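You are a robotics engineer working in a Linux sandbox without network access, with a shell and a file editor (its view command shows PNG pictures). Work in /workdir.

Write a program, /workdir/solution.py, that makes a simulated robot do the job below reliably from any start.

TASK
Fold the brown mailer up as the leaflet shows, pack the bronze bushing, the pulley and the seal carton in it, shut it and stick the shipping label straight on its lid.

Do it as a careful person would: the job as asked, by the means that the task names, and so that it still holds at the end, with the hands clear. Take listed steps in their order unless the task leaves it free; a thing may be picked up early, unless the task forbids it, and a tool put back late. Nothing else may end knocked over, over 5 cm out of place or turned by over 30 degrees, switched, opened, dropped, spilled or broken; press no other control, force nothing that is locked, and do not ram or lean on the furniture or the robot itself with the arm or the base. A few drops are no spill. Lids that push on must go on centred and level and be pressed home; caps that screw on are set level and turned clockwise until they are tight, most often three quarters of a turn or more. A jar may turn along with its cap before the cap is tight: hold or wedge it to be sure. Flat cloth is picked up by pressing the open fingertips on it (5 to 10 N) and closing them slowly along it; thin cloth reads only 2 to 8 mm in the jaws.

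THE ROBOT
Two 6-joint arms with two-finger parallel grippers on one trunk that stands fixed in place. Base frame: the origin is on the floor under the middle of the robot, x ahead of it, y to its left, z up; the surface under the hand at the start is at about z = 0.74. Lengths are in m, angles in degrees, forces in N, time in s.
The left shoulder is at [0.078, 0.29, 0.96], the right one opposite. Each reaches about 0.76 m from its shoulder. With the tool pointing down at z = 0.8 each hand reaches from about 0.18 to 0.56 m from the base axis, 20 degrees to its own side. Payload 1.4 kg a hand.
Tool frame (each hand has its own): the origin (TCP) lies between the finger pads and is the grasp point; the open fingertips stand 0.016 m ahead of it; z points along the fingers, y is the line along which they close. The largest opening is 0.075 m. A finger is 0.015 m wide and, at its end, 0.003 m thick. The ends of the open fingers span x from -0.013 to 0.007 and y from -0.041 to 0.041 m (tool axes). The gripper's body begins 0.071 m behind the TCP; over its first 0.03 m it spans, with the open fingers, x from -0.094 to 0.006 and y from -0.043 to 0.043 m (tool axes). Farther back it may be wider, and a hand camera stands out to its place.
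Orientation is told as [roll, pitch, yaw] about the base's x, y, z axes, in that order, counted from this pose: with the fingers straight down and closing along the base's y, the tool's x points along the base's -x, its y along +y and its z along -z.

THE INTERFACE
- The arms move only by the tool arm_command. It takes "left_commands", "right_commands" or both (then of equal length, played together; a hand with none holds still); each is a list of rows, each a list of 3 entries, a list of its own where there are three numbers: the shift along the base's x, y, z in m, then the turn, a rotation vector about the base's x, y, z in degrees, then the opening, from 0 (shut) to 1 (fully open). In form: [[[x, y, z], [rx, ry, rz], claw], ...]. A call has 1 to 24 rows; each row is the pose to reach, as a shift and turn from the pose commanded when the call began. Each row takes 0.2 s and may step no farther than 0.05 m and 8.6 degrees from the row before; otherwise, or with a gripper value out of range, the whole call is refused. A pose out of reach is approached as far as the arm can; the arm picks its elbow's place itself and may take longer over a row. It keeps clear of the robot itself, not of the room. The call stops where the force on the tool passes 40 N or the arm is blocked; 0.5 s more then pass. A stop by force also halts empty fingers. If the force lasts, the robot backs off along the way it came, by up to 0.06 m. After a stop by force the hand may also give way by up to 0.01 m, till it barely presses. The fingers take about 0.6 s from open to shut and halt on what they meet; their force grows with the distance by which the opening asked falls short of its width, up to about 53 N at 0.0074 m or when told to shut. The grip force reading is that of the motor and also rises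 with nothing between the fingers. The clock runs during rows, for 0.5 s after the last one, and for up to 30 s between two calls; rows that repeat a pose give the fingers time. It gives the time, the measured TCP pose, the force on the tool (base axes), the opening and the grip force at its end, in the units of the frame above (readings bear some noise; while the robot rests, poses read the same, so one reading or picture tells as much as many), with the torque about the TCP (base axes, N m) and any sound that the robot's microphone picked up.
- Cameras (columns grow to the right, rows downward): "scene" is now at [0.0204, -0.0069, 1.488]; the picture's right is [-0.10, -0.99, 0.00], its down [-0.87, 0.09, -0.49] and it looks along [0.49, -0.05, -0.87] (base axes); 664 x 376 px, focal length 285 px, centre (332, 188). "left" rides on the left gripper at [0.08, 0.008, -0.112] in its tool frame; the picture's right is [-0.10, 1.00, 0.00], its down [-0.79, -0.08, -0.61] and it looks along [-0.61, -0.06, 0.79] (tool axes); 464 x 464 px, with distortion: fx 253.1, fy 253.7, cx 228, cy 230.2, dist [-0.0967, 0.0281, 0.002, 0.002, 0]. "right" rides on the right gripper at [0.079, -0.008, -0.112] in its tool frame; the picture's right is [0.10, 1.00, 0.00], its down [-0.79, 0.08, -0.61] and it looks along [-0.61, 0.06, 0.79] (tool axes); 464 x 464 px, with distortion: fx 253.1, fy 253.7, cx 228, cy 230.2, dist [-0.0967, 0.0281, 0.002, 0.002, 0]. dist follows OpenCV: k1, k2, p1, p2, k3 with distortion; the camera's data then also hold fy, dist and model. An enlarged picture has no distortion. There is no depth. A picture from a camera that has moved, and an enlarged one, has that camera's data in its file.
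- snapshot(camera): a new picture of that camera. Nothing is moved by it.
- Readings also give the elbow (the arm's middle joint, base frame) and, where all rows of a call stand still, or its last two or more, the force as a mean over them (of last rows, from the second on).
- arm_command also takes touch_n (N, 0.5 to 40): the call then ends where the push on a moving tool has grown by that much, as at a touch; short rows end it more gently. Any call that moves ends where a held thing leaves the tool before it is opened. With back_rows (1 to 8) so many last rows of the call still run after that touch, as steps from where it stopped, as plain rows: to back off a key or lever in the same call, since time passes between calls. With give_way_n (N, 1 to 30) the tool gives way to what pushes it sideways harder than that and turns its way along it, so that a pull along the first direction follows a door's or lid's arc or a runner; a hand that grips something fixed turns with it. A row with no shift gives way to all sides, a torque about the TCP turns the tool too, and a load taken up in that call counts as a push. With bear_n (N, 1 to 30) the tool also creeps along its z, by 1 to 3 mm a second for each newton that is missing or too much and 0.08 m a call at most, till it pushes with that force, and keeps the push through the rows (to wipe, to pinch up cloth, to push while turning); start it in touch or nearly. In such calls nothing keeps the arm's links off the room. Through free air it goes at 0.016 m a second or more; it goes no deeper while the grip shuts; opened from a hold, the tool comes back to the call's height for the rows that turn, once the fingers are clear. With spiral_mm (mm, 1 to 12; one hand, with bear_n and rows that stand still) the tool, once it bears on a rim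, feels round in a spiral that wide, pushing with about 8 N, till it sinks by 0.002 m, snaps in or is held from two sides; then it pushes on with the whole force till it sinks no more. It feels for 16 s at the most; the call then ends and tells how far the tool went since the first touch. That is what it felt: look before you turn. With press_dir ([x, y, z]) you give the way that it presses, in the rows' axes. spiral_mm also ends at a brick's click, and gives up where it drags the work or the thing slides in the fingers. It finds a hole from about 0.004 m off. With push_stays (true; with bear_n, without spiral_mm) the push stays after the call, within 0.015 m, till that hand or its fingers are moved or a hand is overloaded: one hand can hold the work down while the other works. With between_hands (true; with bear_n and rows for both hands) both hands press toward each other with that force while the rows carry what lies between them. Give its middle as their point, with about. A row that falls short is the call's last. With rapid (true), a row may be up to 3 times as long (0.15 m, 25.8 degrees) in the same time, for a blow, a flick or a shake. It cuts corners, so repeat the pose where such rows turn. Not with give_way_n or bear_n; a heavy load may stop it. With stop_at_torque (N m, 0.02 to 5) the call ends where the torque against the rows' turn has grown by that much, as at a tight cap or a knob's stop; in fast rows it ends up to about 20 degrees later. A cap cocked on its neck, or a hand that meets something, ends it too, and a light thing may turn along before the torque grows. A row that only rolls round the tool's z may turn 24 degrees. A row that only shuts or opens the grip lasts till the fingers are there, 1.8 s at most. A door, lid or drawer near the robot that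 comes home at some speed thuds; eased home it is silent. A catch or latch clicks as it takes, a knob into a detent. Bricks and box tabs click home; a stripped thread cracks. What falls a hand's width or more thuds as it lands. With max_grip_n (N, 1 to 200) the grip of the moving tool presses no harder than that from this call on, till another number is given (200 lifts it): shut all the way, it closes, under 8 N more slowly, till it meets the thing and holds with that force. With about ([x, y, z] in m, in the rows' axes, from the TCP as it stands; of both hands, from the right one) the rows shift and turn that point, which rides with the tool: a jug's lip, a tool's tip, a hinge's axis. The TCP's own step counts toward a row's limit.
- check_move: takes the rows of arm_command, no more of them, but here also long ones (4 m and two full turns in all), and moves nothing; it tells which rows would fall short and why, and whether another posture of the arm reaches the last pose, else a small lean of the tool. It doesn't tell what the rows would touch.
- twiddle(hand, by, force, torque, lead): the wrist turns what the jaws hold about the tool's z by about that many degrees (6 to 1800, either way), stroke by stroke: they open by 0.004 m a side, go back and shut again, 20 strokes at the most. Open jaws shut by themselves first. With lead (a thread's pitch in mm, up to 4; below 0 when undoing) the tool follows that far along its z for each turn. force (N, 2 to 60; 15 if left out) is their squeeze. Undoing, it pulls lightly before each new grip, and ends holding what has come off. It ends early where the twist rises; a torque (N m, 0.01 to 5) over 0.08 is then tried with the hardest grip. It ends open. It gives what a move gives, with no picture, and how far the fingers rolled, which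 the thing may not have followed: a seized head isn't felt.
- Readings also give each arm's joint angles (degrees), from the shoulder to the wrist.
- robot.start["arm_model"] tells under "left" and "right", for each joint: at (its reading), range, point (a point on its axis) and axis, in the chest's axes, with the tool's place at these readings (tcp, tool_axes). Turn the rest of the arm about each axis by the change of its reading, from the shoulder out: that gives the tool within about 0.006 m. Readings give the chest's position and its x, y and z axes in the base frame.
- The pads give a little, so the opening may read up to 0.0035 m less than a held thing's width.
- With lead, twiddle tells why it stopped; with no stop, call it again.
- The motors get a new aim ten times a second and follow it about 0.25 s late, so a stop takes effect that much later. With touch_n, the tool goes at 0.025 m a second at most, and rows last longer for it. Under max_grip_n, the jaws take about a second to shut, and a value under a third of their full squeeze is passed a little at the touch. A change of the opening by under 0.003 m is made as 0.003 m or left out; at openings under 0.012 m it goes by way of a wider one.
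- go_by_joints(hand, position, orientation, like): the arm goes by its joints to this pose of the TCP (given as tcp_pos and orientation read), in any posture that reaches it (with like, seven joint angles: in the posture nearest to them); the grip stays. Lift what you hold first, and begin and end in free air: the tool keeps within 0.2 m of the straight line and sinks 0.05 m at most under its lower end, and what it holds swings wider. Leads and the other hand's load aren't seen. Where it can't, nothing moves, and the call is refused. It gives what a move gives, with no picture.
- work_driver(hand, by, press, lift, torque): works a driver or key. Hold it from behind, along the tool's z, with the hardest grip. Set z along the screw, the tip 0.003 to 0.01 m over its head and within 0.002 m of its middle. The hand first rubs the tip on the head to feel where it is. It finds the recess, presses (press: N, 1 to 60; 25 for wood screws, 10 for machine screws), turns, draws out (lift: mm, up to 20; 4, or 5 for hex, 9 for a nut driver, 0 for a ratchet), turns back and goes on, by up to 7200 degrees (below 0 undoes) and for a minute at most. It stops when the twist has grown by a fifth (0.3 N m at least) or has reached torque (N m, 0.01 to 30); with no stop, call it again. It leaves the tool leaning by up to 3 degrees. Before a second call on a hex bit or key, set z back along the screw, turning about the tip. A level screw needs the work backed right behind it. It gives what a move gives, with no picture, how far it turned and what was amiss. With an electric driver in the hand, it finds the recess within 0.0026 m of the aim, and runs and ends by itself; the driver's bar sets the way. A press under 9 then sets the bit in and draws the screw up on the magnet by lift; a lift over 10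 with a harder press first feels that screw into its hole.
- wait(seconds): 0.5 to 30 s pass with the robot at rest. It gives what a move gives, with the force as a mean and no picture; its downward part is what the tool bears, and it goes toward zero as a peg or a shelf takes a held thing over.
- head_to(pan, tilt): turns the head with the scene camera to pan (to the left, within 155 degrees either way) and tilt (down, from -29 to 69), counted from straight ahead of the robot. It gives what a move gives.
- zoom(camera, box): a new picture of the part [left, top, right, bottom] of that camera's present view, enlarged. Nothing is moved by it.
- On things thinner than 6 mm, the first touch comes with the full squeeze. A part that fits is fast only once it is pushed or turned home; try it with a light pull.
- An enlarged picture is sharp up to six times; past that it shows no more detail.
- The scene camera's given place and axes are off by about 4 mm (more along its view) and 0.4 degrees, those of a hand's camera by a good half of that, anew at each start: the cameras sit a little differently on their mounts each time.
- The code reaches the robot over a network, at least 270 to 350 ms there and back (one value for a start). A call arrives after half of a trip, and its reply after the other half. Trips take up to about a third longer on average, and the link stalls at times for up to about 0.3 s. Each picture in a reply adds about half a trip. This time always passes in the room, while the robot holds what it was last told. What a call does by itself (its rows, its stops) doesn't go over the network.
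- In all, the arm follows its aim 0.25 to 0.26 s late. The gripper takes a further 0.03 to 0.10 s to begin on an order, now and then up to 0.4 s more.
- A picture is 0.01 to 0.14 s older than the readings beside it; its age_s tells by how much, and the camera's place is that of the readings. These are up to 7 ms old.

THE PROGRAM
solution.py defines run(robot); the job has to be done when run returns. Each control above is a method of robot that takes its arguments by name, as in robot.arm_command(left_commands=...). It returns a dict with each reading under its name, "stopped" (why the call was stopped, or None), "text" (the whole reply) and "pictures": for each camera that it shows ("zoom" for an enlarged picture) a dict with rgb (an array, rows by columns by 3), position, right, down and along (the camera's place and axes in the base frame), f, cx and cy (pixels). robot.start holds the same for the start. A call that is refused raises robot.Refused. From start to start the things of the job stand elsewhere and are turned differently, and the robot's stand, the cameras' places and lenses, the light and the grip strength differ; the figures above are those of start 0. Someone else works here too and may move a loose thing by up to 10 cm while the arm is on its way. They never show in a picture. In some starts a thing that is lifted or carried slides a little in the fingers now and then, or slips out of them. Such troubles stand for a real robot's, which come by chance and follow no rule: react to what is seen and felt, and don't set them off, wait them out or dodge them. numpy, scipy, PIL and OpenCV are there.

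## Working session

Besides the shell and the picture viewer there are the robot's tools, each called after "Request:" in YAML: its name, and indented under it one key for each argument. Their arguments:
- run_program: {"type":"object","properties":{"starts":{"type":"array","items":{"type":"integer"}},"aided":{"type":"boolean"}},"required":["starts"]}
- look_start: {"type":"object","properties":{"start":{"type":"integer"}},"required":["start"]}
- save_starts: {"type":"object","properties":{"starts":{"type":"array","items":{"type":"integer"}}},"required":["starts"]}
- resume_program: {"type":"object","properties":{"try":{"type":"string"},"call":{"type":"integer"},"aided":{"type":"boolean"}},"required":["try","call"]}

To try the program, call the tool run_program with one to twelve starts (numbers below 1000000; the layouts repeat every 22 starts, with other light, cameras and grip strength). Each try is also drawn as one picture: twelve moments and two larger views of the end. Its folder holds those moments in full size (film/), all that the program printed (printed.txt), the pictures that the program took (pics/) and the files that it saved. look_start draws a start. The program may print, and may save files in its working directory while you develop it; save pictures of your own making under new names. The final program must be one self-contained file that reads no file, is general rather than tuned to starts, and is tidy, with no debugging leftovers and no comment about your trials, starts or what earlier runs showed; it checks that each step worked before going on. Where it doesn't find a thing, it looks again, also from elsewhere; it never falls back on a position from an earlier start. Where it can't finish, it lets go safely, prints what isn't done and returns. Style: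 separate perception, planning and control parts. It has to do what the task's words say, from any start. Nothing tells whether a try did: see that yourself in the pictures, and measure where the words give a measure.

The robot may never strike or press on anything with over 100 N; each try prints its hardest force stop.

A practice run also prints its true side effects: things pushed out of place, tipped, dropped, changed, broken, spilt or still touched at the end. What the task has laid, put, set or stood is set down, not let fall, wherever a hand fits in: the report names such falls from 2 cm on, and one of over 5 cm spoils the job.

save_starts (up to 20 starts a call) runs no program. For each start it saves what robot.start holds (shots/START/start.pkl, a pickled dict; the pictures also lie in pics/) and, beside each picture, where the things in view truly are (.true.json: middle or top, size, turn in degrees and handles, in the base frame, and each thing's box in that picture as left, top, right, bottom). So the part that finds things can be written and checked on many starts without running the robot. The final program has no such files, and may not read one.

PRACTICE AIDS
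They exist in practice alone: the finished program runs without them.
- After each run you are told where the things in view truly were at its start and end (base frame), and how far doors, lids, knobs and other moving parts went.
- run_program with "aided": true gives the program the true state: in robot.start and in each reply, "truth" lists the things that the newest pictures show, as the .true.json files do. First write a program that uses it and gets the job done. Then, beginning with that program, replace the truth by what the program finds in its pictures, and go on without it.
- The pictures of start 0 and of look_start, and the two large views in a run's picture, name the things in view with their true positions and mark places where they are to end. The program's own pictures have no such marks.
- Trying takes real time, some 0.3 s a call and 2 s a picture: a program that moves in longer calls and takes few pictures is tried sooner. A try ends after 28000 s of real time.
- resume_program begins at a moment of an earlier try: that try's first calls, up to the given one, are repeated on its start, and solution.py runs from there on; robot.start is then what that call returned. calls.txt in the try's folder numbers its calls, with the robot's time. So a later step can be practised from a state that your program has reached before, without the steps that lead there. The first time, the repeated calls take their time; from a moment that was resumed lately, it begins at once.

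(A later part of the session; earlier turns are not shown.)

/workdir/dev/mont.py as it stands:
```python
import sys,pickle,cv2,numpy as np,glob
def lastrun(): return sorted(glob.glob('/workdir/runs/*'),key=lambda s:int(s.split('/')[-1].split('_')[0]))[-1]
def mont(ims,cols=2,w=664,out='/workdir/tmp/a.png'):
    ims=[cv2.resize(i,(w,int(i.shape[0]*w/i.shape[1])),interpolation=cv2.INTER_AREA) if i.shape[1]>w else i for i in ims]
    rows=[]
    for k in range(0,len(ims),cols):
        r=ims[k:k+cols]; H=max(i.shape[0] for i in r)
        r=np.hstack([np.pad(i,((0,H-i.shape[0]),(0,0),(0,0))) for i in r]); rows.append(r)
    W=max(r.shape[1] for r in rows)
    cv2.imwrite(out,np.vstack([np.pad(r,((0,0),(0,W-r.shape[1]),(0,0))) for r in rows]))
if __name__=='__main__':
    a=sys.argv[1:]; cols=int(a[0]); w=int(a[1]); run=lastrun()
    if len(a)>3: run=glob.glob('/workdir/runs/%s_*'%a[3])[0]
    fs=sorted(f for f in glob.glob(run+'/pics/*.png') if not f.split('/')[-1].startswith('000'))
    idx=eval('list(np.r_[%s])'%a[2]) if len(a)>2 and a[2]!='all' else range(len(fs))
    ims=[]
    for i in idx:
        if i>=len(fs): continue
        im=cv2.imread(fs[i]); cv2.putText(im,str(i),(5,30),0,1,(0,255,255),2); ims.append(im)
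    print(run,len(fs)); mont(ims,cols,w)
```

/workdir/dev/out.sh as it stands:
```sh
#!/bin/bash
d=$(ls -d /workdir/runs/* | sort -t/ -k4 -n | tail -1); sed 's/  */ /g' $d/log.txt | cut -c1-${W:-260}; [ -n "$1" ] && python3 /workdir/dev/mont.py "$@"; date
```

Request:
resume_program:
  try: "046_start5"
  call: 107
  aided: true

```text
start 5: the program ran to its end; ended at 360 s after 30 calls; force stops 0; side effects: none; picture: runs/047_start5/film.png
truly, at the start (base frame, m): brown mailer middle [0.353, 0.16, 0.741], turned -91.0 degrees; bronze bushing middle [0.293, 0.471, 0.749], turned 61.0 degrees; brown mailer inside top [0.357, 0.16, 0.743], turned -91.0 degrees; pulley middle [0.457, 0.446, 0.748], turned 45.0 degrees; seal carton middle [0.604, 0.357, 0.748], turned 109.0 degrees; shipping label middle [0.375, -0.267, 0.815], turned -94.0 degrees; label feeder middle [0.423, -0.27, 0.777], turned -94.0 degrees; brown mailer left front ear middle [0.274, 0.275, 0.741], turned to -0.0 degrees (shut 90.0, open 0.0); brown mailer left outer wall middle [0.356, 0.285, 0.741], turned to -0.0 degrees (shut 90.0, open 0.0); brown mailer left wall top middle [0.357, 0.32, 0.741], turned to -0.0 degrees (shut 90.0, open 0.0); brown mailer left inner wall middle [0.358, 0.354, 0.741], turned to -0.0 degrees (shut 90.0, open 0.0); brown mailer front wall middle [0.27, 0.162, 0.741], turned to 0.0 degrees (shut 90.0, open 0.0); brown mailer left back ear middle [0.437, 0.271, 0.741], turned to 0.0 degrees (shut 90.0, open 0.0); brown mailer back wall middle [0.436, 0.158, 0.741], turned to -0.0 degrees (shut 90.0, open 0.0); brown mailer right front ear middle [0.269, 0.05, 0.741], turned to -0.0 degrees (shut 90.0, open 0.0); brown mailer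 left lid wing middle [0.52, 0.261, 0.741], turned to 0.0 degrees (shut 90.0, open 0.0)
truly, at the end (base frame, m): brown mailer middle [0.373, 0.046, 0.741], turned -58.0 degrees; bronze bushing middle [0.293, 0.471, 0.749], turned 61.0 degrees; brown mailer inside top [0.377, 0.048, 0.743], turned -58.0 degrees; pulley middle [0.457, 0.446, 0.748], turned 45.0 degrees; seal carton middle [0.604, 0.357, 0.748], turned 109.0 degrees; shipping label middle [0.375, -0.267, 0.815], turned -94.0 degrees; brown mailer left lid wing middle [0.379, 0.174, 0.849], turned to 1.4 degrees (shut 90.0, open 0.0); label feeder middle [0.423, -0.27, 0.777], turned -94.0 degrees; brown mailer left inner wall middle [0.27, 0.21, 0.742], turned to 0.0 degrees (shut 90.0, open 0.0); brown mailer left back ear middle [0.369, 0.172, 0.772], turned to -35.6 degrees (shut 90.0, open 0.0); brown mailer left wall top middle [0.288, 0.181, 0.742], turned to -0.0 degrees (shut 90.0, open 0.0); brown mailer left outer wall middle [0.306, 0.152, 0.742], turned to 0.0 degrees (shut 90.0, open 0.0); brown mailer tuck flap middle [0.457, 0.099, 0.921], turned to 22.4 degrees (shut 90.0, open 0.0); brown mailer left front ear middle [0.263, 0.101, 0.773], turned to -45.0 degrees (shut 90.0, open 0.0); brown mailer lid middle [0.435, 0.085, 0.849], turned to -28.8 degrees (shut 90.0, open 0.0); brown mailer right front ear middle [0.376, -0.078, 0.773], turned to -45.0 degrees (shut 90.0, open 0.0)
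truly, parts that move: brown mailer left front ear turns from 90 (shut) to 0 (open) degrees: -0 at the start, -78.9 to -0 on the way, -45 at the end; brown mailer left outer wall turns from 90 (shut) to 0 (open) degrees: -0 at the start, -0 to -0 on the way, 0 at the end; brown mailer left wall top turns from 90 (shut) to 0 (open) degrees: -0 at the start, -0 to -0 on the way, -0 at the end; brown mailer left inner wall turns from 90 (shut) to 0 (open) degrees: -0 at the start, -0 to -0 on the way, 0 at the end; brown mailer front wall turns from 90 (shut) to 0 (open) degrees: 0 at the start, 0 to 161.5 on the way, 96.4 at the end; brown mailer left back ear turns from 90 (shut) to 0 (open) degrees: 0 at the start, -63.2 to 0.1 on the way, -35.6 at the end; brown mailer back wall turns from 90 (shut) to 0 (open) degrees: -0 at the start, -0 to 159.5 on the way, 91.2 at the end; brown mailer right front ear turns from 90 (shut) to 0 (open) degrees: -0 at the start, -78.9 to 0.1 on the way, -45 at the end
```

```bash
cd /workdir && dev/out.sh 2 600 'all' | grep -v "route\|lean\|hover\|pressed\|pinched l" | sed 's/np.float64//g'
```

```text
stroke 1.0781276809049443
hold 7.677439250368056
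stroke 0.6011419865664653
 why {'b': -1, 'fw': 0, 'bw': 5, 'lfe': 1, 'lbe': 5, 'lO': 0, 'lW': 7} margin 19 body 3 arm 50 table 1 [ 18. 41. 156. -58. 81. 96.]
 #111 held [0.37, 0.046, 0.741] -59.0 0 {'bw': 93, 'fw': 18, 'lbe': -36, 'lW': 1, 'l': -29, 'rbe': -42}
 r tip [ 8.2 -123.3 8. ] lag [ 0.5 -1. -0.2] F [-0.2 -1.5 1.5] w 0.0
MARK ready2 117
 #118 [0.37, 0.046, 0.741] -59.0 0 {'bw': 93, 'fw': 15, 'lbe': -36, 'lW': 1, 'l': -29}
 r tip [ 6.2 -113.1 5.2] lag [-0.6 5.7 3.7] F [ 1.9 -4.3 2.5] w 0.0
 #119 [0.37, 0.046, 0.742] -59.0 0 {'bw': 93, 'fw': 34, 'lbe': -36, 'lW': 1, 'l': -29}
 r tip [ 8.3 -104.3 26. ] lag [ 0.4 11.7 10.2] F [-0.3 -2.6 -4.2] w 0.0
 #120 miss [-3. 17. 14.] [0.371, 0.046, 0.742] -59.0 0 {'bw': 93, 'fw': 40, 'lbe': -36, 'lW': 1, 'l': -29}
 #121 miss [-5. 8. 4.] [0.373, 0.046, 0.742] -58.0 0 {'bw': 92, 'fw': 63, 'lbe': -36, 'lW': 1, 'l': -29}
 #122 miss [-2. -2. -0.] [0.373, 0.046, 0.742] -58.0 0 {'bw': 92, 'fw': 87, 'lbe': -36, 'lW': 1, 'l': -29}
 #123 miss [ 0. -3. -1.] [0.374, 0.046, 0.742] -58.0 0 {'bw': 92, 'fw': 107, 'lbe': -36, 'lW': 1, 'l': -29}
 #124 miss [ 3. -2. -1.] [0.374, 0.046, 0.741] -58.0 0 {'bw': 92, 'fw': 126, 'lbe': -36, 'lW': 1, 'l': -29}
 #125 (12, (146, 53)) [0.374, 0.046, 0.741] -58.0 0 {'bw': 92, 'fw': 140, 'lbe': -36, 'lfe': -10, 'lW': 1, 'l': -29, 'rfe': -10}
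 #126 (18, (155, 55)) [0.374, 0.046, 0.741] -58.0 0 {'bw': 92, 'fw': 151, 'lbe': -36, 'lfe': -39, 'lW': 1, 'l': -29, 'rfe': -39}
 #127 (20, (165, 55)) [0.374, 0.046, 0.741] -58.0 0 {'bw': 92, 'fw': 161, 'lbe': -36, 'lfe': -78, 'lW': 1, 'l': -29, 'rfe': -78}
 #128 (24, (165, 56)) [0.374, 0.046, 0.741] -58.0 0 {'bw': 92, 'fw': 161, 'lbe': -36, 'lfe': -79, 'lW': 1, 'l': -29, 'rfe': -79}
 r tip [ 1.5 -0.4 22.9] lag [-0.8 6.5 7.3] F [ 1.1 -12.5 19.9] w 0.0
 #129 (24, (165, 56)) [0.374, 0.046, 0.741] -58.0 0 {'bw': 92, 'fw': 162, 'lbe': -36, 'lfe': -79, 'lW': 1, 'l': -29, 'rfe': -79}
 #132 [0.374, 0.046, 0.741] -58.0 0 {'bw': 92, 'fw': 96, 'lbe': -36, 'lfe': -45, 'lW': 1, 'l': -29, 'rfe': -45}
 #136 [0.373, 0.046, 0.741] -58.0 0 {'lbe': -36, 'lfe': -45, 'lW': 1, 'l': -29, 'rfe': -45, 'tf': 22}
 #137 pic1 scene fit 0.81 [382.8 47.1] -57.6 {'fw': 97, 'bw': 91, 'l': -29, 'tf': 18, 'lfe': -46, 'lbe': -36, 'rfe': -45, 'rbe': -42}
MARK front 137
calls 137 real 102 s
/workdir/runs/047_start5 3
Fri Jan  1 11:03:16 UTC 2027
```

```bash
cd /workdir && wc -l src/*.py dev/*.py
```

```text
   229 src/10_base.py
   155 src/20_arm.py
   129 src/30_belief.py
   185 src/35_edges.py
   238 src/50_rig.py
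    41 src/55_eyes.py
    82 src/60_plans.py
   151 src/62_strokes.py
    88 src/70_steps.py
    24 dev/dry.py
     7 dev/e1.py
    21 dev/e10.py
     4 dev/e11.py
    14 dev/e12.py
    17 dev/e13.py
     3 dev/e14.py
    20 dev/e15.py
    14 dev/e16.py
     4 dev/e17.py
     8 dev/e18.py
     2 dev/e19.py
    19 dev/e2.py
    10 dev/e3.py
    14 dev/e4.py
    16 dev/e5.py
    21 dev/e6.py
    15 dev/e7.py
     3 dev/e8.py
    15 dev/e9.py
     9 dev/fake.py
    23 dev/fric.py
    19 dev/gview.py
    43 dev/kin.py
    29 dev/lay.py
    10 dev/mk.py
    48 dev/model.py
    20 dev/mont.py
    13 dev/off.py
    14 dev/rect.py
    66 dev/wrap.py
   133 dev/x.py
  1976 total
```

```bash
cd /workdir && cat src/10_base.py
```

```text
"""Fold the mailer, pack it, shut it and label it."""
from typing import NamedTuple

import cv2
import numpy as np
from scipy.ndimage import map_coordinates
from scipy.optimize import minimize
from scipy.spatial.distance import cdist
from scipy.spatial.transform import Rotation

# ======================================================================================
# Geometry
# ======================================================================================

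DEG = np.pi / 180
MM = 1e-3
TABLE_Z = 0.74
UP = np.array([0.0, 0.0, 1.0])
HANDS = ("left", "right")


class Failure(Exception):
    """A step of the job could not be done."""


def sin(degrees):
    return np.sin(degrees * DEG)


def cos(degrees):
    return np.cos(degrees * DEG)


def wrap(degrees):
    return (degrees + 180) % 360 - 180


def unit(vector):
    vector = np.array(vector, float)
    return vector / np.linalg.norm(vector)


def exp_rot(rotation_vector):
    return cv2.Rodrigues(np.array(rotation_vector, float))[0]


def log_rot(matrix):
    return Rotation.from_matrix(matrix).as_rotvec()


def turn(axis, degrees):
    return exp_rot(unit(axis) * degrees * DEG)


def tool_axes(along, camera_side):
    """Axes of a tool whose fingers point along one direction, its camera toward another."""
    z = unit(along)
    x = unit(np.array(camera_side, float) - z * (z @ camera_side))
    return np.column_stack([x, np.cross(z, x), z])


def other(hand):
    return "right" if hand == "left" else "left"


# ======================================================================================
# The mailer: flat panels joined by creases
#
# Its own frame lies under the middle of the bottom: X to the right, Y toward the lid.
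# ======================================================================================

CARD = 2.8 * MM
BOTTOM_X, BOTTOM_Y = 93.2, 51.7  # half sizes of the bottom, crease to crease, in mm


class Panel:
    def __init__(self, parent, pivot, axis, outline, mirror=(1, 1), slots=()):
        scale = np.array(mirror) * MM
        self.parent = parent
        self.pivot = np.r_[pivot * scale, CARD / 2]
        self.axis = np.array([axis[0] * mirror[1], axis[1] * mirror[0], 0.0])
        self.outline = np.array(outline) * scale
        self.slots = [np.array(slot) * scale for slot in slots]
        hull = cv2.convexHull((self.outline / MM).astype(np.float32))[:, 0] * MM
        self.hull_normals = outward_normals(hull)
        self.hull_offsets = (self.hull_normals * hull).sum(1)

    def depth_inside(self, points):
        """How far points of the flat blank lie inside this panel (negative outside)."""
        return (self.hull_offsets - points @ self.hull_normals.T).min(-1)


def outward_normals(polygon):
    sides = np.roll(polygon, -1, 0) - polygon
    normals = sides[:, ::-1] * [1, -1] / np.linalg.norm(sides, axis=1)[:, None]
    return normals * np.sign((normals * (polygon - polygon.mean(0))).sum())


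def symmetric(half, mirror=(-1, 1)):
    return list(half) + [(x * mirror[0], y * mirror[1]) for x, y in half[::-1]]


def make_panels():
    slots = [[(s * x, y) for x, y in symmetric([(85, 10.8), (89.7, 10.8)], (1, -1))] for s in (1, -1)]
    wall = [(91.2, 51.7), (91.2, 114.6)]
    notch = [(11, 114.6), (9.5, 109.1), (5.5, 105.1)]
    tuck = [(78, 214.2), (78, 249), (75, 260), (67, 268.5), (56, 271.8)]
    ear = [(90, 55), (134.5, 55), (138.3, 59), (138.3, 97), (114, 111.3), (90, 113.3)]
    wing = [(82, 117.7), (94, 119.5), (107, 127), (120.5, 138.7), (136.7, 159.5), (136.7, 189.5), (82, 208.6)]
    outer = symmetric([(93.2, 51.7), (99, 53.3), (157.7, 53.3)], (1, -1))
    top = symmetric([(156.3, 49.2), (163, 49.2)], (1, -1))
    inner = symmetric([(163, 49.2), (225.6, 46.2)], (1, -1))
    along_x, along_y = (1, 0), (0, -1)
    panels = {
        "bottom": Panel(None, (0, 0), along_x, symmetric([(93.2, -51.7), (93.2, 51.7)]), slots=slots),
        "front wall": Panel("bottom", (0, 51.7), along_x, symmetric(wall + notch), (1, -1)),
        "back wall": Panel("bottom", (0, 51.7), along_x, symmetric(wall)),
        "lid": Panel("back wall", (0, 114.6), along_x, symmetric([(83.3, 114.6), (83.3, 215.3)])),
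        "tuck flap": Panel("lid", (0, 214.2), along_x, symmetric(tuck)),
    }
    for side, s in (("left", -1), ("right", 1)):
        panels[side + " front ear"] = Panel("front wall", (90, 0), along_y, ear, (s, -1))
        panels[side + " back ear"] = Panel("back wall", (90, 0), along_y, ear, (s, 1))
        panels[side + " outer wall"] = Panel("bottom", (93.2, 0), along_y, outer, (s, 1))
        panels[side + " wall top"] = Panel(side + " outer wall", (156.3, 0), along_y, top, (s, 1))
        panels[side + " inner wall"] = Panel(side + " wall top", (163, 0), along_y, inner, (s, 1))
        panels[side + " lid wing"] = Panel("lid", (82, 0), along_y, wing, (s, 1))
    return panels


PANELS = make_panels()
NAMES = list(PANELS)
CREASES = NAMES[1:]


def lineage(name):
    """The creases that move a panel."""
    return [] if name == "bottom" else lineage(PANELS[name].parent) + [name]


MOVED_BY = np.array([[crease in lineage(name) for crease in CREASES] for name in NAMES], float)


def sample_cut_edges(step=4 * MM):
    """Points on the cut edges of the flat blank: panel numbers, places, outward normals."""
    samples = []
    for number, (name, panel) in enumerate(PANELS.items()):
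        joined = [p for n, p in PANELS.items() if p.parent == name or n == panel.parent]
        for polygon, sign in [(panel.outline, 1)] + [(slot, -1) for slot in panel.slots]:
            normals = sign * outward_normals(polygon)
            for a, b, normal in zip(polygon, np.roll(polygon, -1, 0), normals):
                count = int(np.linalg.norm(b - a) / step)
                for point in a + np.outer((np.arange(count) + 0.5) / max(count, 1), b - a):
                    if sign < 0 or all(p.depth_inside(point + normal * MM) < -0.3 * MM for p in joined):
                        samples.append((number, np.r_[point, CARD / 2], np.r_[normal, 0]))
    return [np.array(column) for column in zip(*samples)]


EDGE_PANEL, EDGE_POINT, EDGE_NORMAL = sample_cut_edges()


class Mailer:
    """The mailer at one place with given fold angles."""

    def __init__(self, placement, angles):
        self.placement, self.origin = np.array(placement), np.array(placement[:3], float)
        self.yaw = wrap(placement[5] / DEG)
        self.axes = turn(UP, self.yaw)
        self.angles = dict(zip(CREASES, np.array(angles) / DEG))
        frames = {"bottom": (self.axes @ exp_rot([*placement[3:5], 0]), self.origin)}
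        for name, angle in zip(CREASES, angles):
            panel = PANELS[name]
            rotation, shift = frames[panel.parent]
            fold = exp_rot(panel.axis * angle)
            frames[name] = (rotation @ fold, rotation @ (panel.pivot - fold @ panel.pivot) + shift)
        self.frames = frames
        self.rotations = np.array([frames[name][0] for name in NAMES])
        self.shifts = np.array([frames[name][1] for name in NAMES])

    def folded(self, angles):
        """The same mailer with some creases at other angles."""
        return Mailer(self.placement, [angles.get(name, self.angles[name]) * DEG for name in CREASES])

    def at(self, x, y, z):
        """A place given in mm in the mailer's frame."""
        return self.origin + self.axes @ [x * MM, y * MM, z * MM]

    def way(self, x, y, z):
        """A direction given in the mailer's frame."""
        return self.axes @ np.array([x, y, z], float)

    def tool(self, wrist_side, camera_side):
        """Axes of a tool whose wrist and camera lie in these directions from its fingertips."""
        return tool_axes(-self.way(*wrist_side), self.way(*camera_side))

    def on_panel(self, name, x, y, z=0.0):
        """Where a place of the flat blank (in mm, z from the card's middle) is now."""
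        rotation, shift = self.frames[name]
        return rotation @ [x * MM, y * MM, z * MM + CARD / 2] + shift

    def face(self, name):
        """The normal of a panel's inner face, which is the way it goes when folded."""
        return self.frames[name][0][:, 2]

    def distance(self, points, names=NAMES):
        """How far points are from the card."""
        nearest = np.full(points.shape[:-1], np.inf)
        for name in names:
            rotation, shift = self.frames[name]
            local = (points - shift) @ rotation
            height = np.abs(local[..., 2] - CARD / 2) - CARD / 2
            near = height < np.minimum(nearest, 0.06)
            beside = np.maximum(-PANELS[name].depth_inside(local[near][:, :2]), 0)
            nearest[near] = np.minimum(nearest[near], np.hypot(beside, np.maximum(height[near], 0)))
        return nearest

    def first_hit(self, eye, targets, skip=None):
        """For rays from the eye through the targets: the nearest panel and its distance (1 = target)."""
        nearest, hit = np.full(len(targets), np.inf), np.full(len(targets), -1)
        for number, name in enumerate(NAMES):
            rotation, shift = self.frames[name]
            start, rays = (eye - shift) @ rotation, (targets - eye) @ rotation
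            face = CARD if start[2] > CARD / 2 else 0.0
            reach = (face - start[2]) / np.where(np.abs(rays[:, 2]) < 1e-9, 1e-9, rays[:, 2])
            inside = PANELS[name].depth_inside(start[:2] + reach[:, None] * rays[:, :2]) > 0
            closer = inside & (reach > 0) & (reach < nearest) & (number != skip)
            nearest[closer], hit[closer] = reach[closer], number
        return hit, nearest
```

```bash
cd /workdir && cat src/50_rig.py src/62_strokes.py
```

```text
# ======================================================================================
# Control: moving the fingertips to true poses with soft arms
# ======================================================================================

NO_PUSH = np.zeros(3)
ROWS_PER_CALL = 24


class Stopped(Failure):
    """The robot ended a move early."""


class Aim(NamedTuple):
    """A waypoint of the fingertips' middle. What is None stays as it was; a push must be repeated."""
    tip: np.ndarray = None
    axes: np.ndarray = None
    width: float = None
    push: np.ndarray = NO_PUSH


class Row(NamedTuple):
    """One step of an arm: the joint readings wanted and the command that brings them about."""
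    wanted: np.ndarray
    command: np.ndarray
    width: float
    push: np.ndarray
    sliding: np.ndarray  # which way each joint last slid, -1 to 1


class Arm:
    def __init__(self, hand, belief, reply):
        self.hand, self.chain, self.belief = hand, CHAINS[hand], belief
        self.read(reply)
        self.row = Row(self.joints, self.joints, min(self.width, JAW_SPAN), NO_PUSH, np.zeros(6))

    def read(self, reply):
        self.joints = np.delete(reply[self.hand + "_joint angles"], 2) * DEG
        self.width = reply[self.hand + "_gripper_width"]
        self.force = np.array(reply[self.hand + "_contact_force"])

    def stay_here(self):
        self.row = Row(self.joints, self.joints, self.row.width, NO_PUSH, np.zeros(6))

    def errors(self, joints, push):
        """True joint angles less those read, while the fingertips push with a force."""
        bending = self.belief.mean[FLEX[self.hand]] * self.chain.push_torques(joints, push)
        return self.belief.joint_errors(self.hand, joints) - bending

    def pose_at(self, joints, push=NO_PUSH):
        tip, axes = self.chain.tip(joints + self.errors(joints, push))
        return tip + self.belief.mean[BASE_SHIFT[self.hand]], axes

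    def pose(self):
        """Where the fingertips are."""
        return self.pose_at(self.joints, self.row.push)

    def aim(self):
        """Where the fingertips were last sent."""
        return Aim(*self.pose_at(self.row.wanted, self.row.push), self.row.width, self.row.push)

    def postures(self, tips, axes):
        """About the joint readings for many poses at once."""
        return self.chain.solve(tips - self.belief.mean[BASE_SHIFT[self.hand]], axes) - self.belief.mean[OFFSETS[self.hand]]

    def joints_for(self, tip, axes, push=NO_PUSH):
        """The joint readings at which the fingertips truly have a pose, or None."""
        true = self.chain.solve(tip - self.belief.mean[BASE_SHIFT[self.hand]], axes)
        if np.isnan(true).any():
            return None
        joints = true - self.errors(true - self.errors(true, push), push)
        return joints if self.chain.margin(joints) > 0 else None

    def balls(self, joints=None, width=None):
        """The room that the arm takes up, now or at other readings."""
        joints, width = self.joints if joints is None else joints, self.width if width is None else width
        return self.chain.balls(joints + self.errors(joints, NO_PUSH), width) + np.r_[self.belief.mean[BASE_SHIFT[self.hand]], 0]

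    def row_after(self, last, wanted, width, push):
        sliding = np.clip(last.sliding + (wanted - last.wanted) / (0.25 * DEG), -1, 1)
        command = wanted + sliding * self.chain.friction(wanted) + self.chain.push_torques(wanted, push) / SERVO_STIFFNESS
        return Row(wanted, command, width, push, sliding)

    def line(self, last, start, end, count):
        """Rows along a straight line between two aims."""
        rows, swing = [], log_rot(end.axes @ start.axes.T)
        for share in np.arange(1, count + 1) / count:
            tip, push = start.tip + share * (end.tip - start.tip), start.push + share * (end.push - start.push)
            wanted = self.joints_for(tip, exp_rot(share * swing) @ start.axes, push)
            if wanted is None:
                raise Failure(f"the {self.hand} hand cannot reach {np.round(tip, 3)}")
            last = self.row_after(last, wanted, start.width + share * (end.width - start.width), push)
            rows.append(last)
        return rows

    def sweep(self, last, wanted, width):
        """Rows along a straight line of the joints."""
        first, count = last, int(np.abs(wanted - last.wanted).max() / (6 * DEG)) + 1
        rows = []
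        for share in np.arange(1, count + 1) / count:
            last = self.row_after(last, first.wanted + share * (wanted - first.wanted), width, NO_PUSH)
            rows.append(last)
        return rows

    def miss(self):
        """From the fingertips to their aim, along the tool's axes."""
        tip, axes = self.pose()
        return (self.aim().tip - tip) @ axes

    def correction(self):
        """A row that takes out, with the wrist, what the sticking of the joints has left across the tool."""
        row, change = self.row, np.zeros(6)
        slopes = self.chain.tip_slopes(self.joints)[3:5] @ self.pose()[1][:, :2]
        change[3:5] = np.linalg.solve(slopes @ slopes.T + 1e-4 * np.eye(2), slopes @ self.miss()[:2])
        moved = np.abs(change) > 0.15 * DEG
        onward = moved & (change * row.sliding > 0)
        command = np.where(onward, row.command + change, row.command)
        command = np.where(moved & ~onward, self.joints + change + np.sign(change) * self.chain.friction(self.joints), command)
        return row._replace(command=command, sliding=np.where(moved, np.sign(change), row.sliding))

    def step_between(self, first, second):
        """The shift and turn (degrees) of the commanded TCP from one row to another."""
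        (start, start_axes), (end, end_axes) = (self.chain.forward(row.command)[:2] for row in (first, second))
        return end - start, log_rot(end_axes @ start_axes.T) / DEG


class Rig:
    """The robot's controls, in true poses."""

    def __init__(self, robot, belief):
        self.robot = robot
        self.arms = {hand: Arm(hand, belief, robot.start) for hand in HANDS}

    def take(self, reply):
        for arm in self.arms.values():
            arm.read(reply)
        return reply

    def play(self, rows, hold=0, **options):
        """Run rows for one or both hands, then rest for some more."""
        count = max(map(len, rows.values())) + hold
        padded = [self.led(hand_rows + hand_rows[-1:] * (count - len(hand_rows))) for hand_rows in rows.values()]
        arms = [self.arms[hand] for hand in rows]
        steps = self.shortened(arms, zip(*padded))
        for first in range(0, len(steps), ROWS_PER_CALL):
            part = steps[first:first + ROWS_PER_CALL]
            commands = {
                arm.hand + "_commands": [
                    [*(v.tolist() for v in arm.step_between(arm.row, row)), float(np.clip(row.width / JAW_SPAN, 0, 1))]
                    for row in arm_rows
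                ]
                for arm, arm_rows in zip(arms, zip(*part))
            }
            reply = self.take(self.robot.arm_command(**commands, **options))
            for arm, row in zip(arms, part[-1]):
                arm.row = row
            trouble = reply["stopped"] or next((f"{key}: {reply[key]}" for key in reply if "reach" in key), None)
            if trouble:
                for arm in arms:
                    arm.stay_here()
                raise Stopped(trouble)
        return reply

    @staticmethod
    def led(rows):
        """The same rows with the slow wrist joints commanded a little early."""
        return [a._replace(command=a.command + WRIST_DELAY * (b.wanted - a.wanted)) for a, b in zip(rows, rows[1:] + rows[-1:])]

    @staticmethod
    def shortened(arms, steps):
        """The same steps, with those divided that are longer than the robot allows."""
        result, last = [], [arm.row for arm in arms]
        for step in steps:
            sizes = [arm.step_between(a, b) for arm, a, b in zip(arms, last, step)]
            count = 1 + int(max(max(np.linalg.norm(shift) / 0.046, np.linalg.norm(swing) / 8.0) for shift, swing in sizes))
            for share in np.arange(1, count + 1) / count:
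                result.append([b._replace(command=a.command + share * (b.command - a.command)) for a, b in zip(last, step)])
            last = step
        return result

    def move_together(self, paths, step=20 * MM, spin=5.0, hold=0, **options):
        """Lead the hands through equally many aims, in straight lines of at most step and spin a row."""
        starts = {hand: self.arms[hand].aim() for hand in paths}
        rows = {hand: [self.arms[hand].row] for hand in paths}
        for aims in zip(*paths.values()):
            ends, count = {}, 1
            for (hand, start), aim in zip(starts.items(), aims):
                end = ends[hand] = Aim(*(old if new is None else new for old, new in zip(start, aim)))
                count = max(count, np.linalg.norm(end.tip - start.tip) / step, np.linalg.norm(end.push - start.push) / 4,
                            np.linalg.norm(log_rot(end.axes @ start.axes.T)) / DEG / spin)
            for hand in paths:
                rows[hand] += self.arms[hand].line(rows[hand][-1], starts[hand], ends[hand], int(np.ceil(count - 0.01)))
            starts = ends
        return self.play({hand: rows[hand][1:] for hand in paths}, hold, **options)

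    def move(self, hand, *aims, **options):
        return self.move_together({hand: aims}, **options)

    def approach(self, hand, aim):
        """Go to an aim next to something, slowly at the last, and settle there."""
        way = aim.tip - self.arms[hand].aim().tip
        if np.linalg.norm(way) > 0.02:
            self.move(hand, aim._replace(tip=aim.tip - 0.015 * unit(way)))
        self.move(hand, aim, step=5 * MM, hold=2)
        self.settle(hand)

    def swing(self, goals, hold=0):
        """Take hands through free air to far-off aims, joint by joint."""
        rows = {}
        for hand, aim in goals.items():
            arm = self.arms[hand]
            wanted = arm.joints_for(aim.tip, aim.axes)
            if wanted is None:
                raise Failure(f"the {hand} hand cannot reach {np.round(aim.tip, 3)}")
            rows[hand] = arm.sweep(arm.row, wanted, arm.row.width if aim.width is None else aim.width)
        self.play(rows, hold)

    def settle(self, *hands, within=1.2 * MM, tries=3):
        """Work hands that hang free closer to their aims."""
        for _ in range(tries):
            arms = [self.arms[hand] for hand in hands]
            rows = {arm.hand: [arm.correction()] for arm in arms if np.linalg.norm(arm.miss()[:2]) > within}
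            if not rows:
                return
            self.play(rows, hold=1)

    def view(self, name, box=None):
        """A new picture of a camera, or of a part of its field."""
        if box is None:
            picture = self.robot.snapshot(camera=name)["pictures"][name]
        else:
            picture = self.robot.zoom(camera=name, box=[int(round(side)) for side in box])["pictures"]["zoom"]
        return View(name, picture, {hand: arm.joints for hand, arm in self.arms.items()},
                    {hand: arm.width for hand, arm in self.arms.items()})

    def turn_head(self, pan, tilt):
        self.take(self.robot.head_to(pan=pan, tilt=tilt))


class Touch(NamedTuple):
    """A waypoint of a stroke of the shut fingertips, which leaves the tool's attitude to the planner."""
    place: np.ndarray
    mailer: Mailer  # as it will be folded by then
    toward: np.ndarray = NO_PUSH  # the way in which the fingertips face the card
    force: float = 0.0
    back: float = 0.0  # how far the tool is drawn back along its length


def sample_attitudes(count=110, steepest=72):
    """Tool axes spread evenly over all leans and rolls."""
    leans = np.degrees(np.arccos(np.linspace(1, cos(steepest), count)))
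    return np.array([
        leaning((cos(137.5 * n), sin(137.5 * n)), lean, (cos(roll), sin(roll)))
        for n, lean in enumerate(leans) for roll in range(0, 360, 18)
    ])


ATTITUDES = sample_attitudes()
NEARBY_TURNS = Rotation.from_rotvec(np.random.default_rng(0).normal(0, 5 * DEG, (200, 3))).as_matrix()


def tips_for(touch, axes):
    """The fingertips' middle when their leading corner is at a touch's place."""
    lead = np.tanh(3 * touch.toward @ axes)
    corner = np.stack([1.5 + 5.5 * lead[..., 0], 3 * lead[..., 1], np.full(lead.shape[:-1], touch.back / MM)], -1) * MM
    return touch.place - (axes @ corner[..., None])[..., 0]


def shortfall(room, scale):
    """A cost that grows with the room that is missing, at the worst place and at all of them."""
    missing = (np.minimum(room, 0) / scale) ** 2
    return 0.7 * missing.max(-1) + 0.3 * missing.sum(-1)


def padded(balls):
    """Balls of an arm, grown by their share of the gap that the two arms keep."""
    return np.concatenate([balls[..., :3], balls[..., 3:] + np.minimum(balls[..., 3:], 0.02)], -1)


def room_to_body(balls):
    """How far balls keep from the plate on which the arms stand."""
    return np.maximum(balls[..., 0] - 0.18, balls[..., 2] - 0.895) - balls[..., 3]


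class Planner:
    """Finds attitudes and ways that keep an arm within its reach and off everything that it is not to touch."""

    def __init__(self, arms):
        self.arms = arms
        self.things = np.array([[0.0, 0.0, 0.0, 0.0]])  # balls that fill what stands on the table

    def costs(self, hand, tips, axes, width, mailers, others=None):
        """How bad poses are (under 1: good, over 20: unfit), and their joint readings."""
        arm = self.arms[hand]
        others = self.arms[other(hand)].balls() if others is None else others
        joints = arm.postures(tips, axes)
        margins = arm.chain.margin(joints)
        costs, fit = np.full(len(tips), np.inf), margins > 3
        if not fit.any():
            return costs, joints
        shape = hand_balls(width)
        spare = np.clip(0.12 * (-shape[:, 2] - 4 * MM), 0, 8 * MM)
        balls, links = carried(shape, tips[fit], axes[fit]), arm.chain.link_balls(joints[fit])
        large = np.concatenate([balls[:, shape[:, 3] > 5 * MM], links], 1)
        forward = np.concatenate([balls, links[:, :5]], 1)
        cost = (np.maximum(14 - margins[fit], 0) / 4) ** 2 + 0.5 * (1 + axes[fit, 2, 2])
        cost += shortfall(balls[..., 2] - balls[..., 3] - 2 * spare - TABLE_Z, 3 * MM)
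        cost += np.max([shortfall(m.distance(balls[..., :3]) - balls[..., 3] - spare, 3 * MM) for m in mailers], 0)
        cost += np.max([shortfall(m.distance(links[:, :5, :3]) - links[:, :5, 3] - 8 * MM, 3 * MM) for m in mailers], 0)
        cost += shortfall(gaps(padded(large), padded(others[others[:, 3] > 5 * MM])), 6 * MM)
        cost += shortfall(gaps(forward, self.things) - 12 * MM, 3 * MM)
        cost += shortfall(room_to_body(forward), 4 * MM)
        cost += shortfall(0.69 - large[..., 0] - large[..., 3], 5 * MM)
        cost += shortfall(np.linalg.norm(links[:, 5:, :3] - balls[:, -1:, :3], axis=2) - 0.085, 5 * MM)
        costs[fit] = cost
        return costs, joints

    def stroke(self, hand, touches, others=None, start=None):
        """The worst pose's cost and the aims of the best way through the touches."""
        total, postures, history = np.zeros(1), None if start is None else start[None], []
        for touch in touches:
            tips = tips_for(touch, ATTITUDES)
            costs, joints = self.costs(hand, tips, ATTITUDES, 0.0, [touch.mailer], others)
            best = np.argsort(costs)[:min(300, np.isfinite(costs).sum())]
            if len(best) == 0:
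                return np.inf, []
            steps = np.zeros((1, len(best))) if postures is None else cdist(postures, joints[best], "sqeuclidean") / (22 * DEG) ** 2
            ways = total[:, None] + steps
            total, postures = ways.min(0) + costs[best], joints[best]
            history.append((best, ways.argmin(0), costs[best], tips[best], touch))
        aims, worst, index = [], 0.0, total.argmin()
        for best, before, costs, tips, touch in history[::-1]:
            aims.insert(0, Aim(tips[index], ATTITUDES[best[index]], 0.0, touch.force * touch.toward))
            worst, index = max(worst, costs[index]), before[index]
        return worst, aims

    def swept(self, hand, aims):
        """The larger balls that an arm fills on its way through aims."""
        arm = self.arms[hand]
        balls = np.vstack([arm.balls(arm.postures(aim.tip, aim.axes), aim.width) for aim in aims])
        return balls[balls[:, 3] > 5 * MM]

    def hold(self, hand, places, force, mailers, others):
        """Cost and aim of the best way to hold the card down at one of some places while the other arm works."""
        chain, options = CHAINS[hand], []

        def rate(place, axes, count):
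            tips = tips_for(Touch(place, None, -UP), axes)
            costs, joints = self.costs(hand, tips, axes, 0.0, mailers, others)
            best = np.argsort(costs)[:min(count, np.isfinite(costs).sum())]
            costs = costs[best] + self.costs(hand, tips[best] - 0.04 * axes[best, :, 2], axes[best], 0.0, mailers[:1])[0]
            for cost, index in zip(costs, best):
                bend = chain.push_torques(joints[index], -force * UP) / SERVO_STIFFNESS
                commanded = chain.balls(joints[index] + bend, 0.0)[:-12]
                cost += (np.linalg.norm(bend) / (15 * DEG)) ** 2 + shortfall(room_to_body(commanded) + 10 * MM, 3 * MM)
                options.append((cost, place, Aim(tips[index], axes[index], 0.0)))
            options.sort(key=lambda option: option[0])

        for place in places:
            rate(place, ATTITUDES[ATTITUDES[:, 2, 2] < -cos(52)], 30)
        for _, place, aim in options[:4]:
            rate(place, NEARBY_TURNS @ aim.axes, 10)
        return (options[0][0], options[0][2]) if options else (np.inf, None)

    def route(self, hand, aim, mailer):
        """Aims between which the arm can swing joint by joint from where it is to another aim."""
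        arm = self.arms[hand]
        here = arm.aim()._replace(push=NO_PUSH)

        def over(point, height):
            return point._replace(tip=np.r_[point.tip[:2], max(point.tip[2], TABLE_Z + height)])

        high = ready_aim(hand, aim.width)
        routes = [[aim]]
        for height in (0.12, 0.19, 0.26):
            routes += [[over(aim, height), aim], [over(here, height), aim], [over(here, height), over(aim, height), aim]]
        routes += [[high, aim], [over(here, 0.19), high, aim], [over(here, 0.19), high, over(aim, 0.19), aim]]
        best = (np.inf, [aim])
        for route in routes:
            corners = [arm.postures(point.tip, point.axes) for point in [here] + route]
            if min(map(arm.chain.margin, corners[1:])) > 3:
                joints = np.vstack([np.linspace(a, b, 10)[1:] for a, b in zip(corners, corners[1:])])[:-1]
                tips, axes = map(np.array, zip(*map(arm.pose_at, joints)))
                cost = self.costs(hand, tips - 8 * MM * UP, axes, max(aim.width, here.width), [mailer])[0].max()
                best = min(best, (cost, route), key=lambda option: option[0])
                if cost < 1:
                    break
        return best
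```

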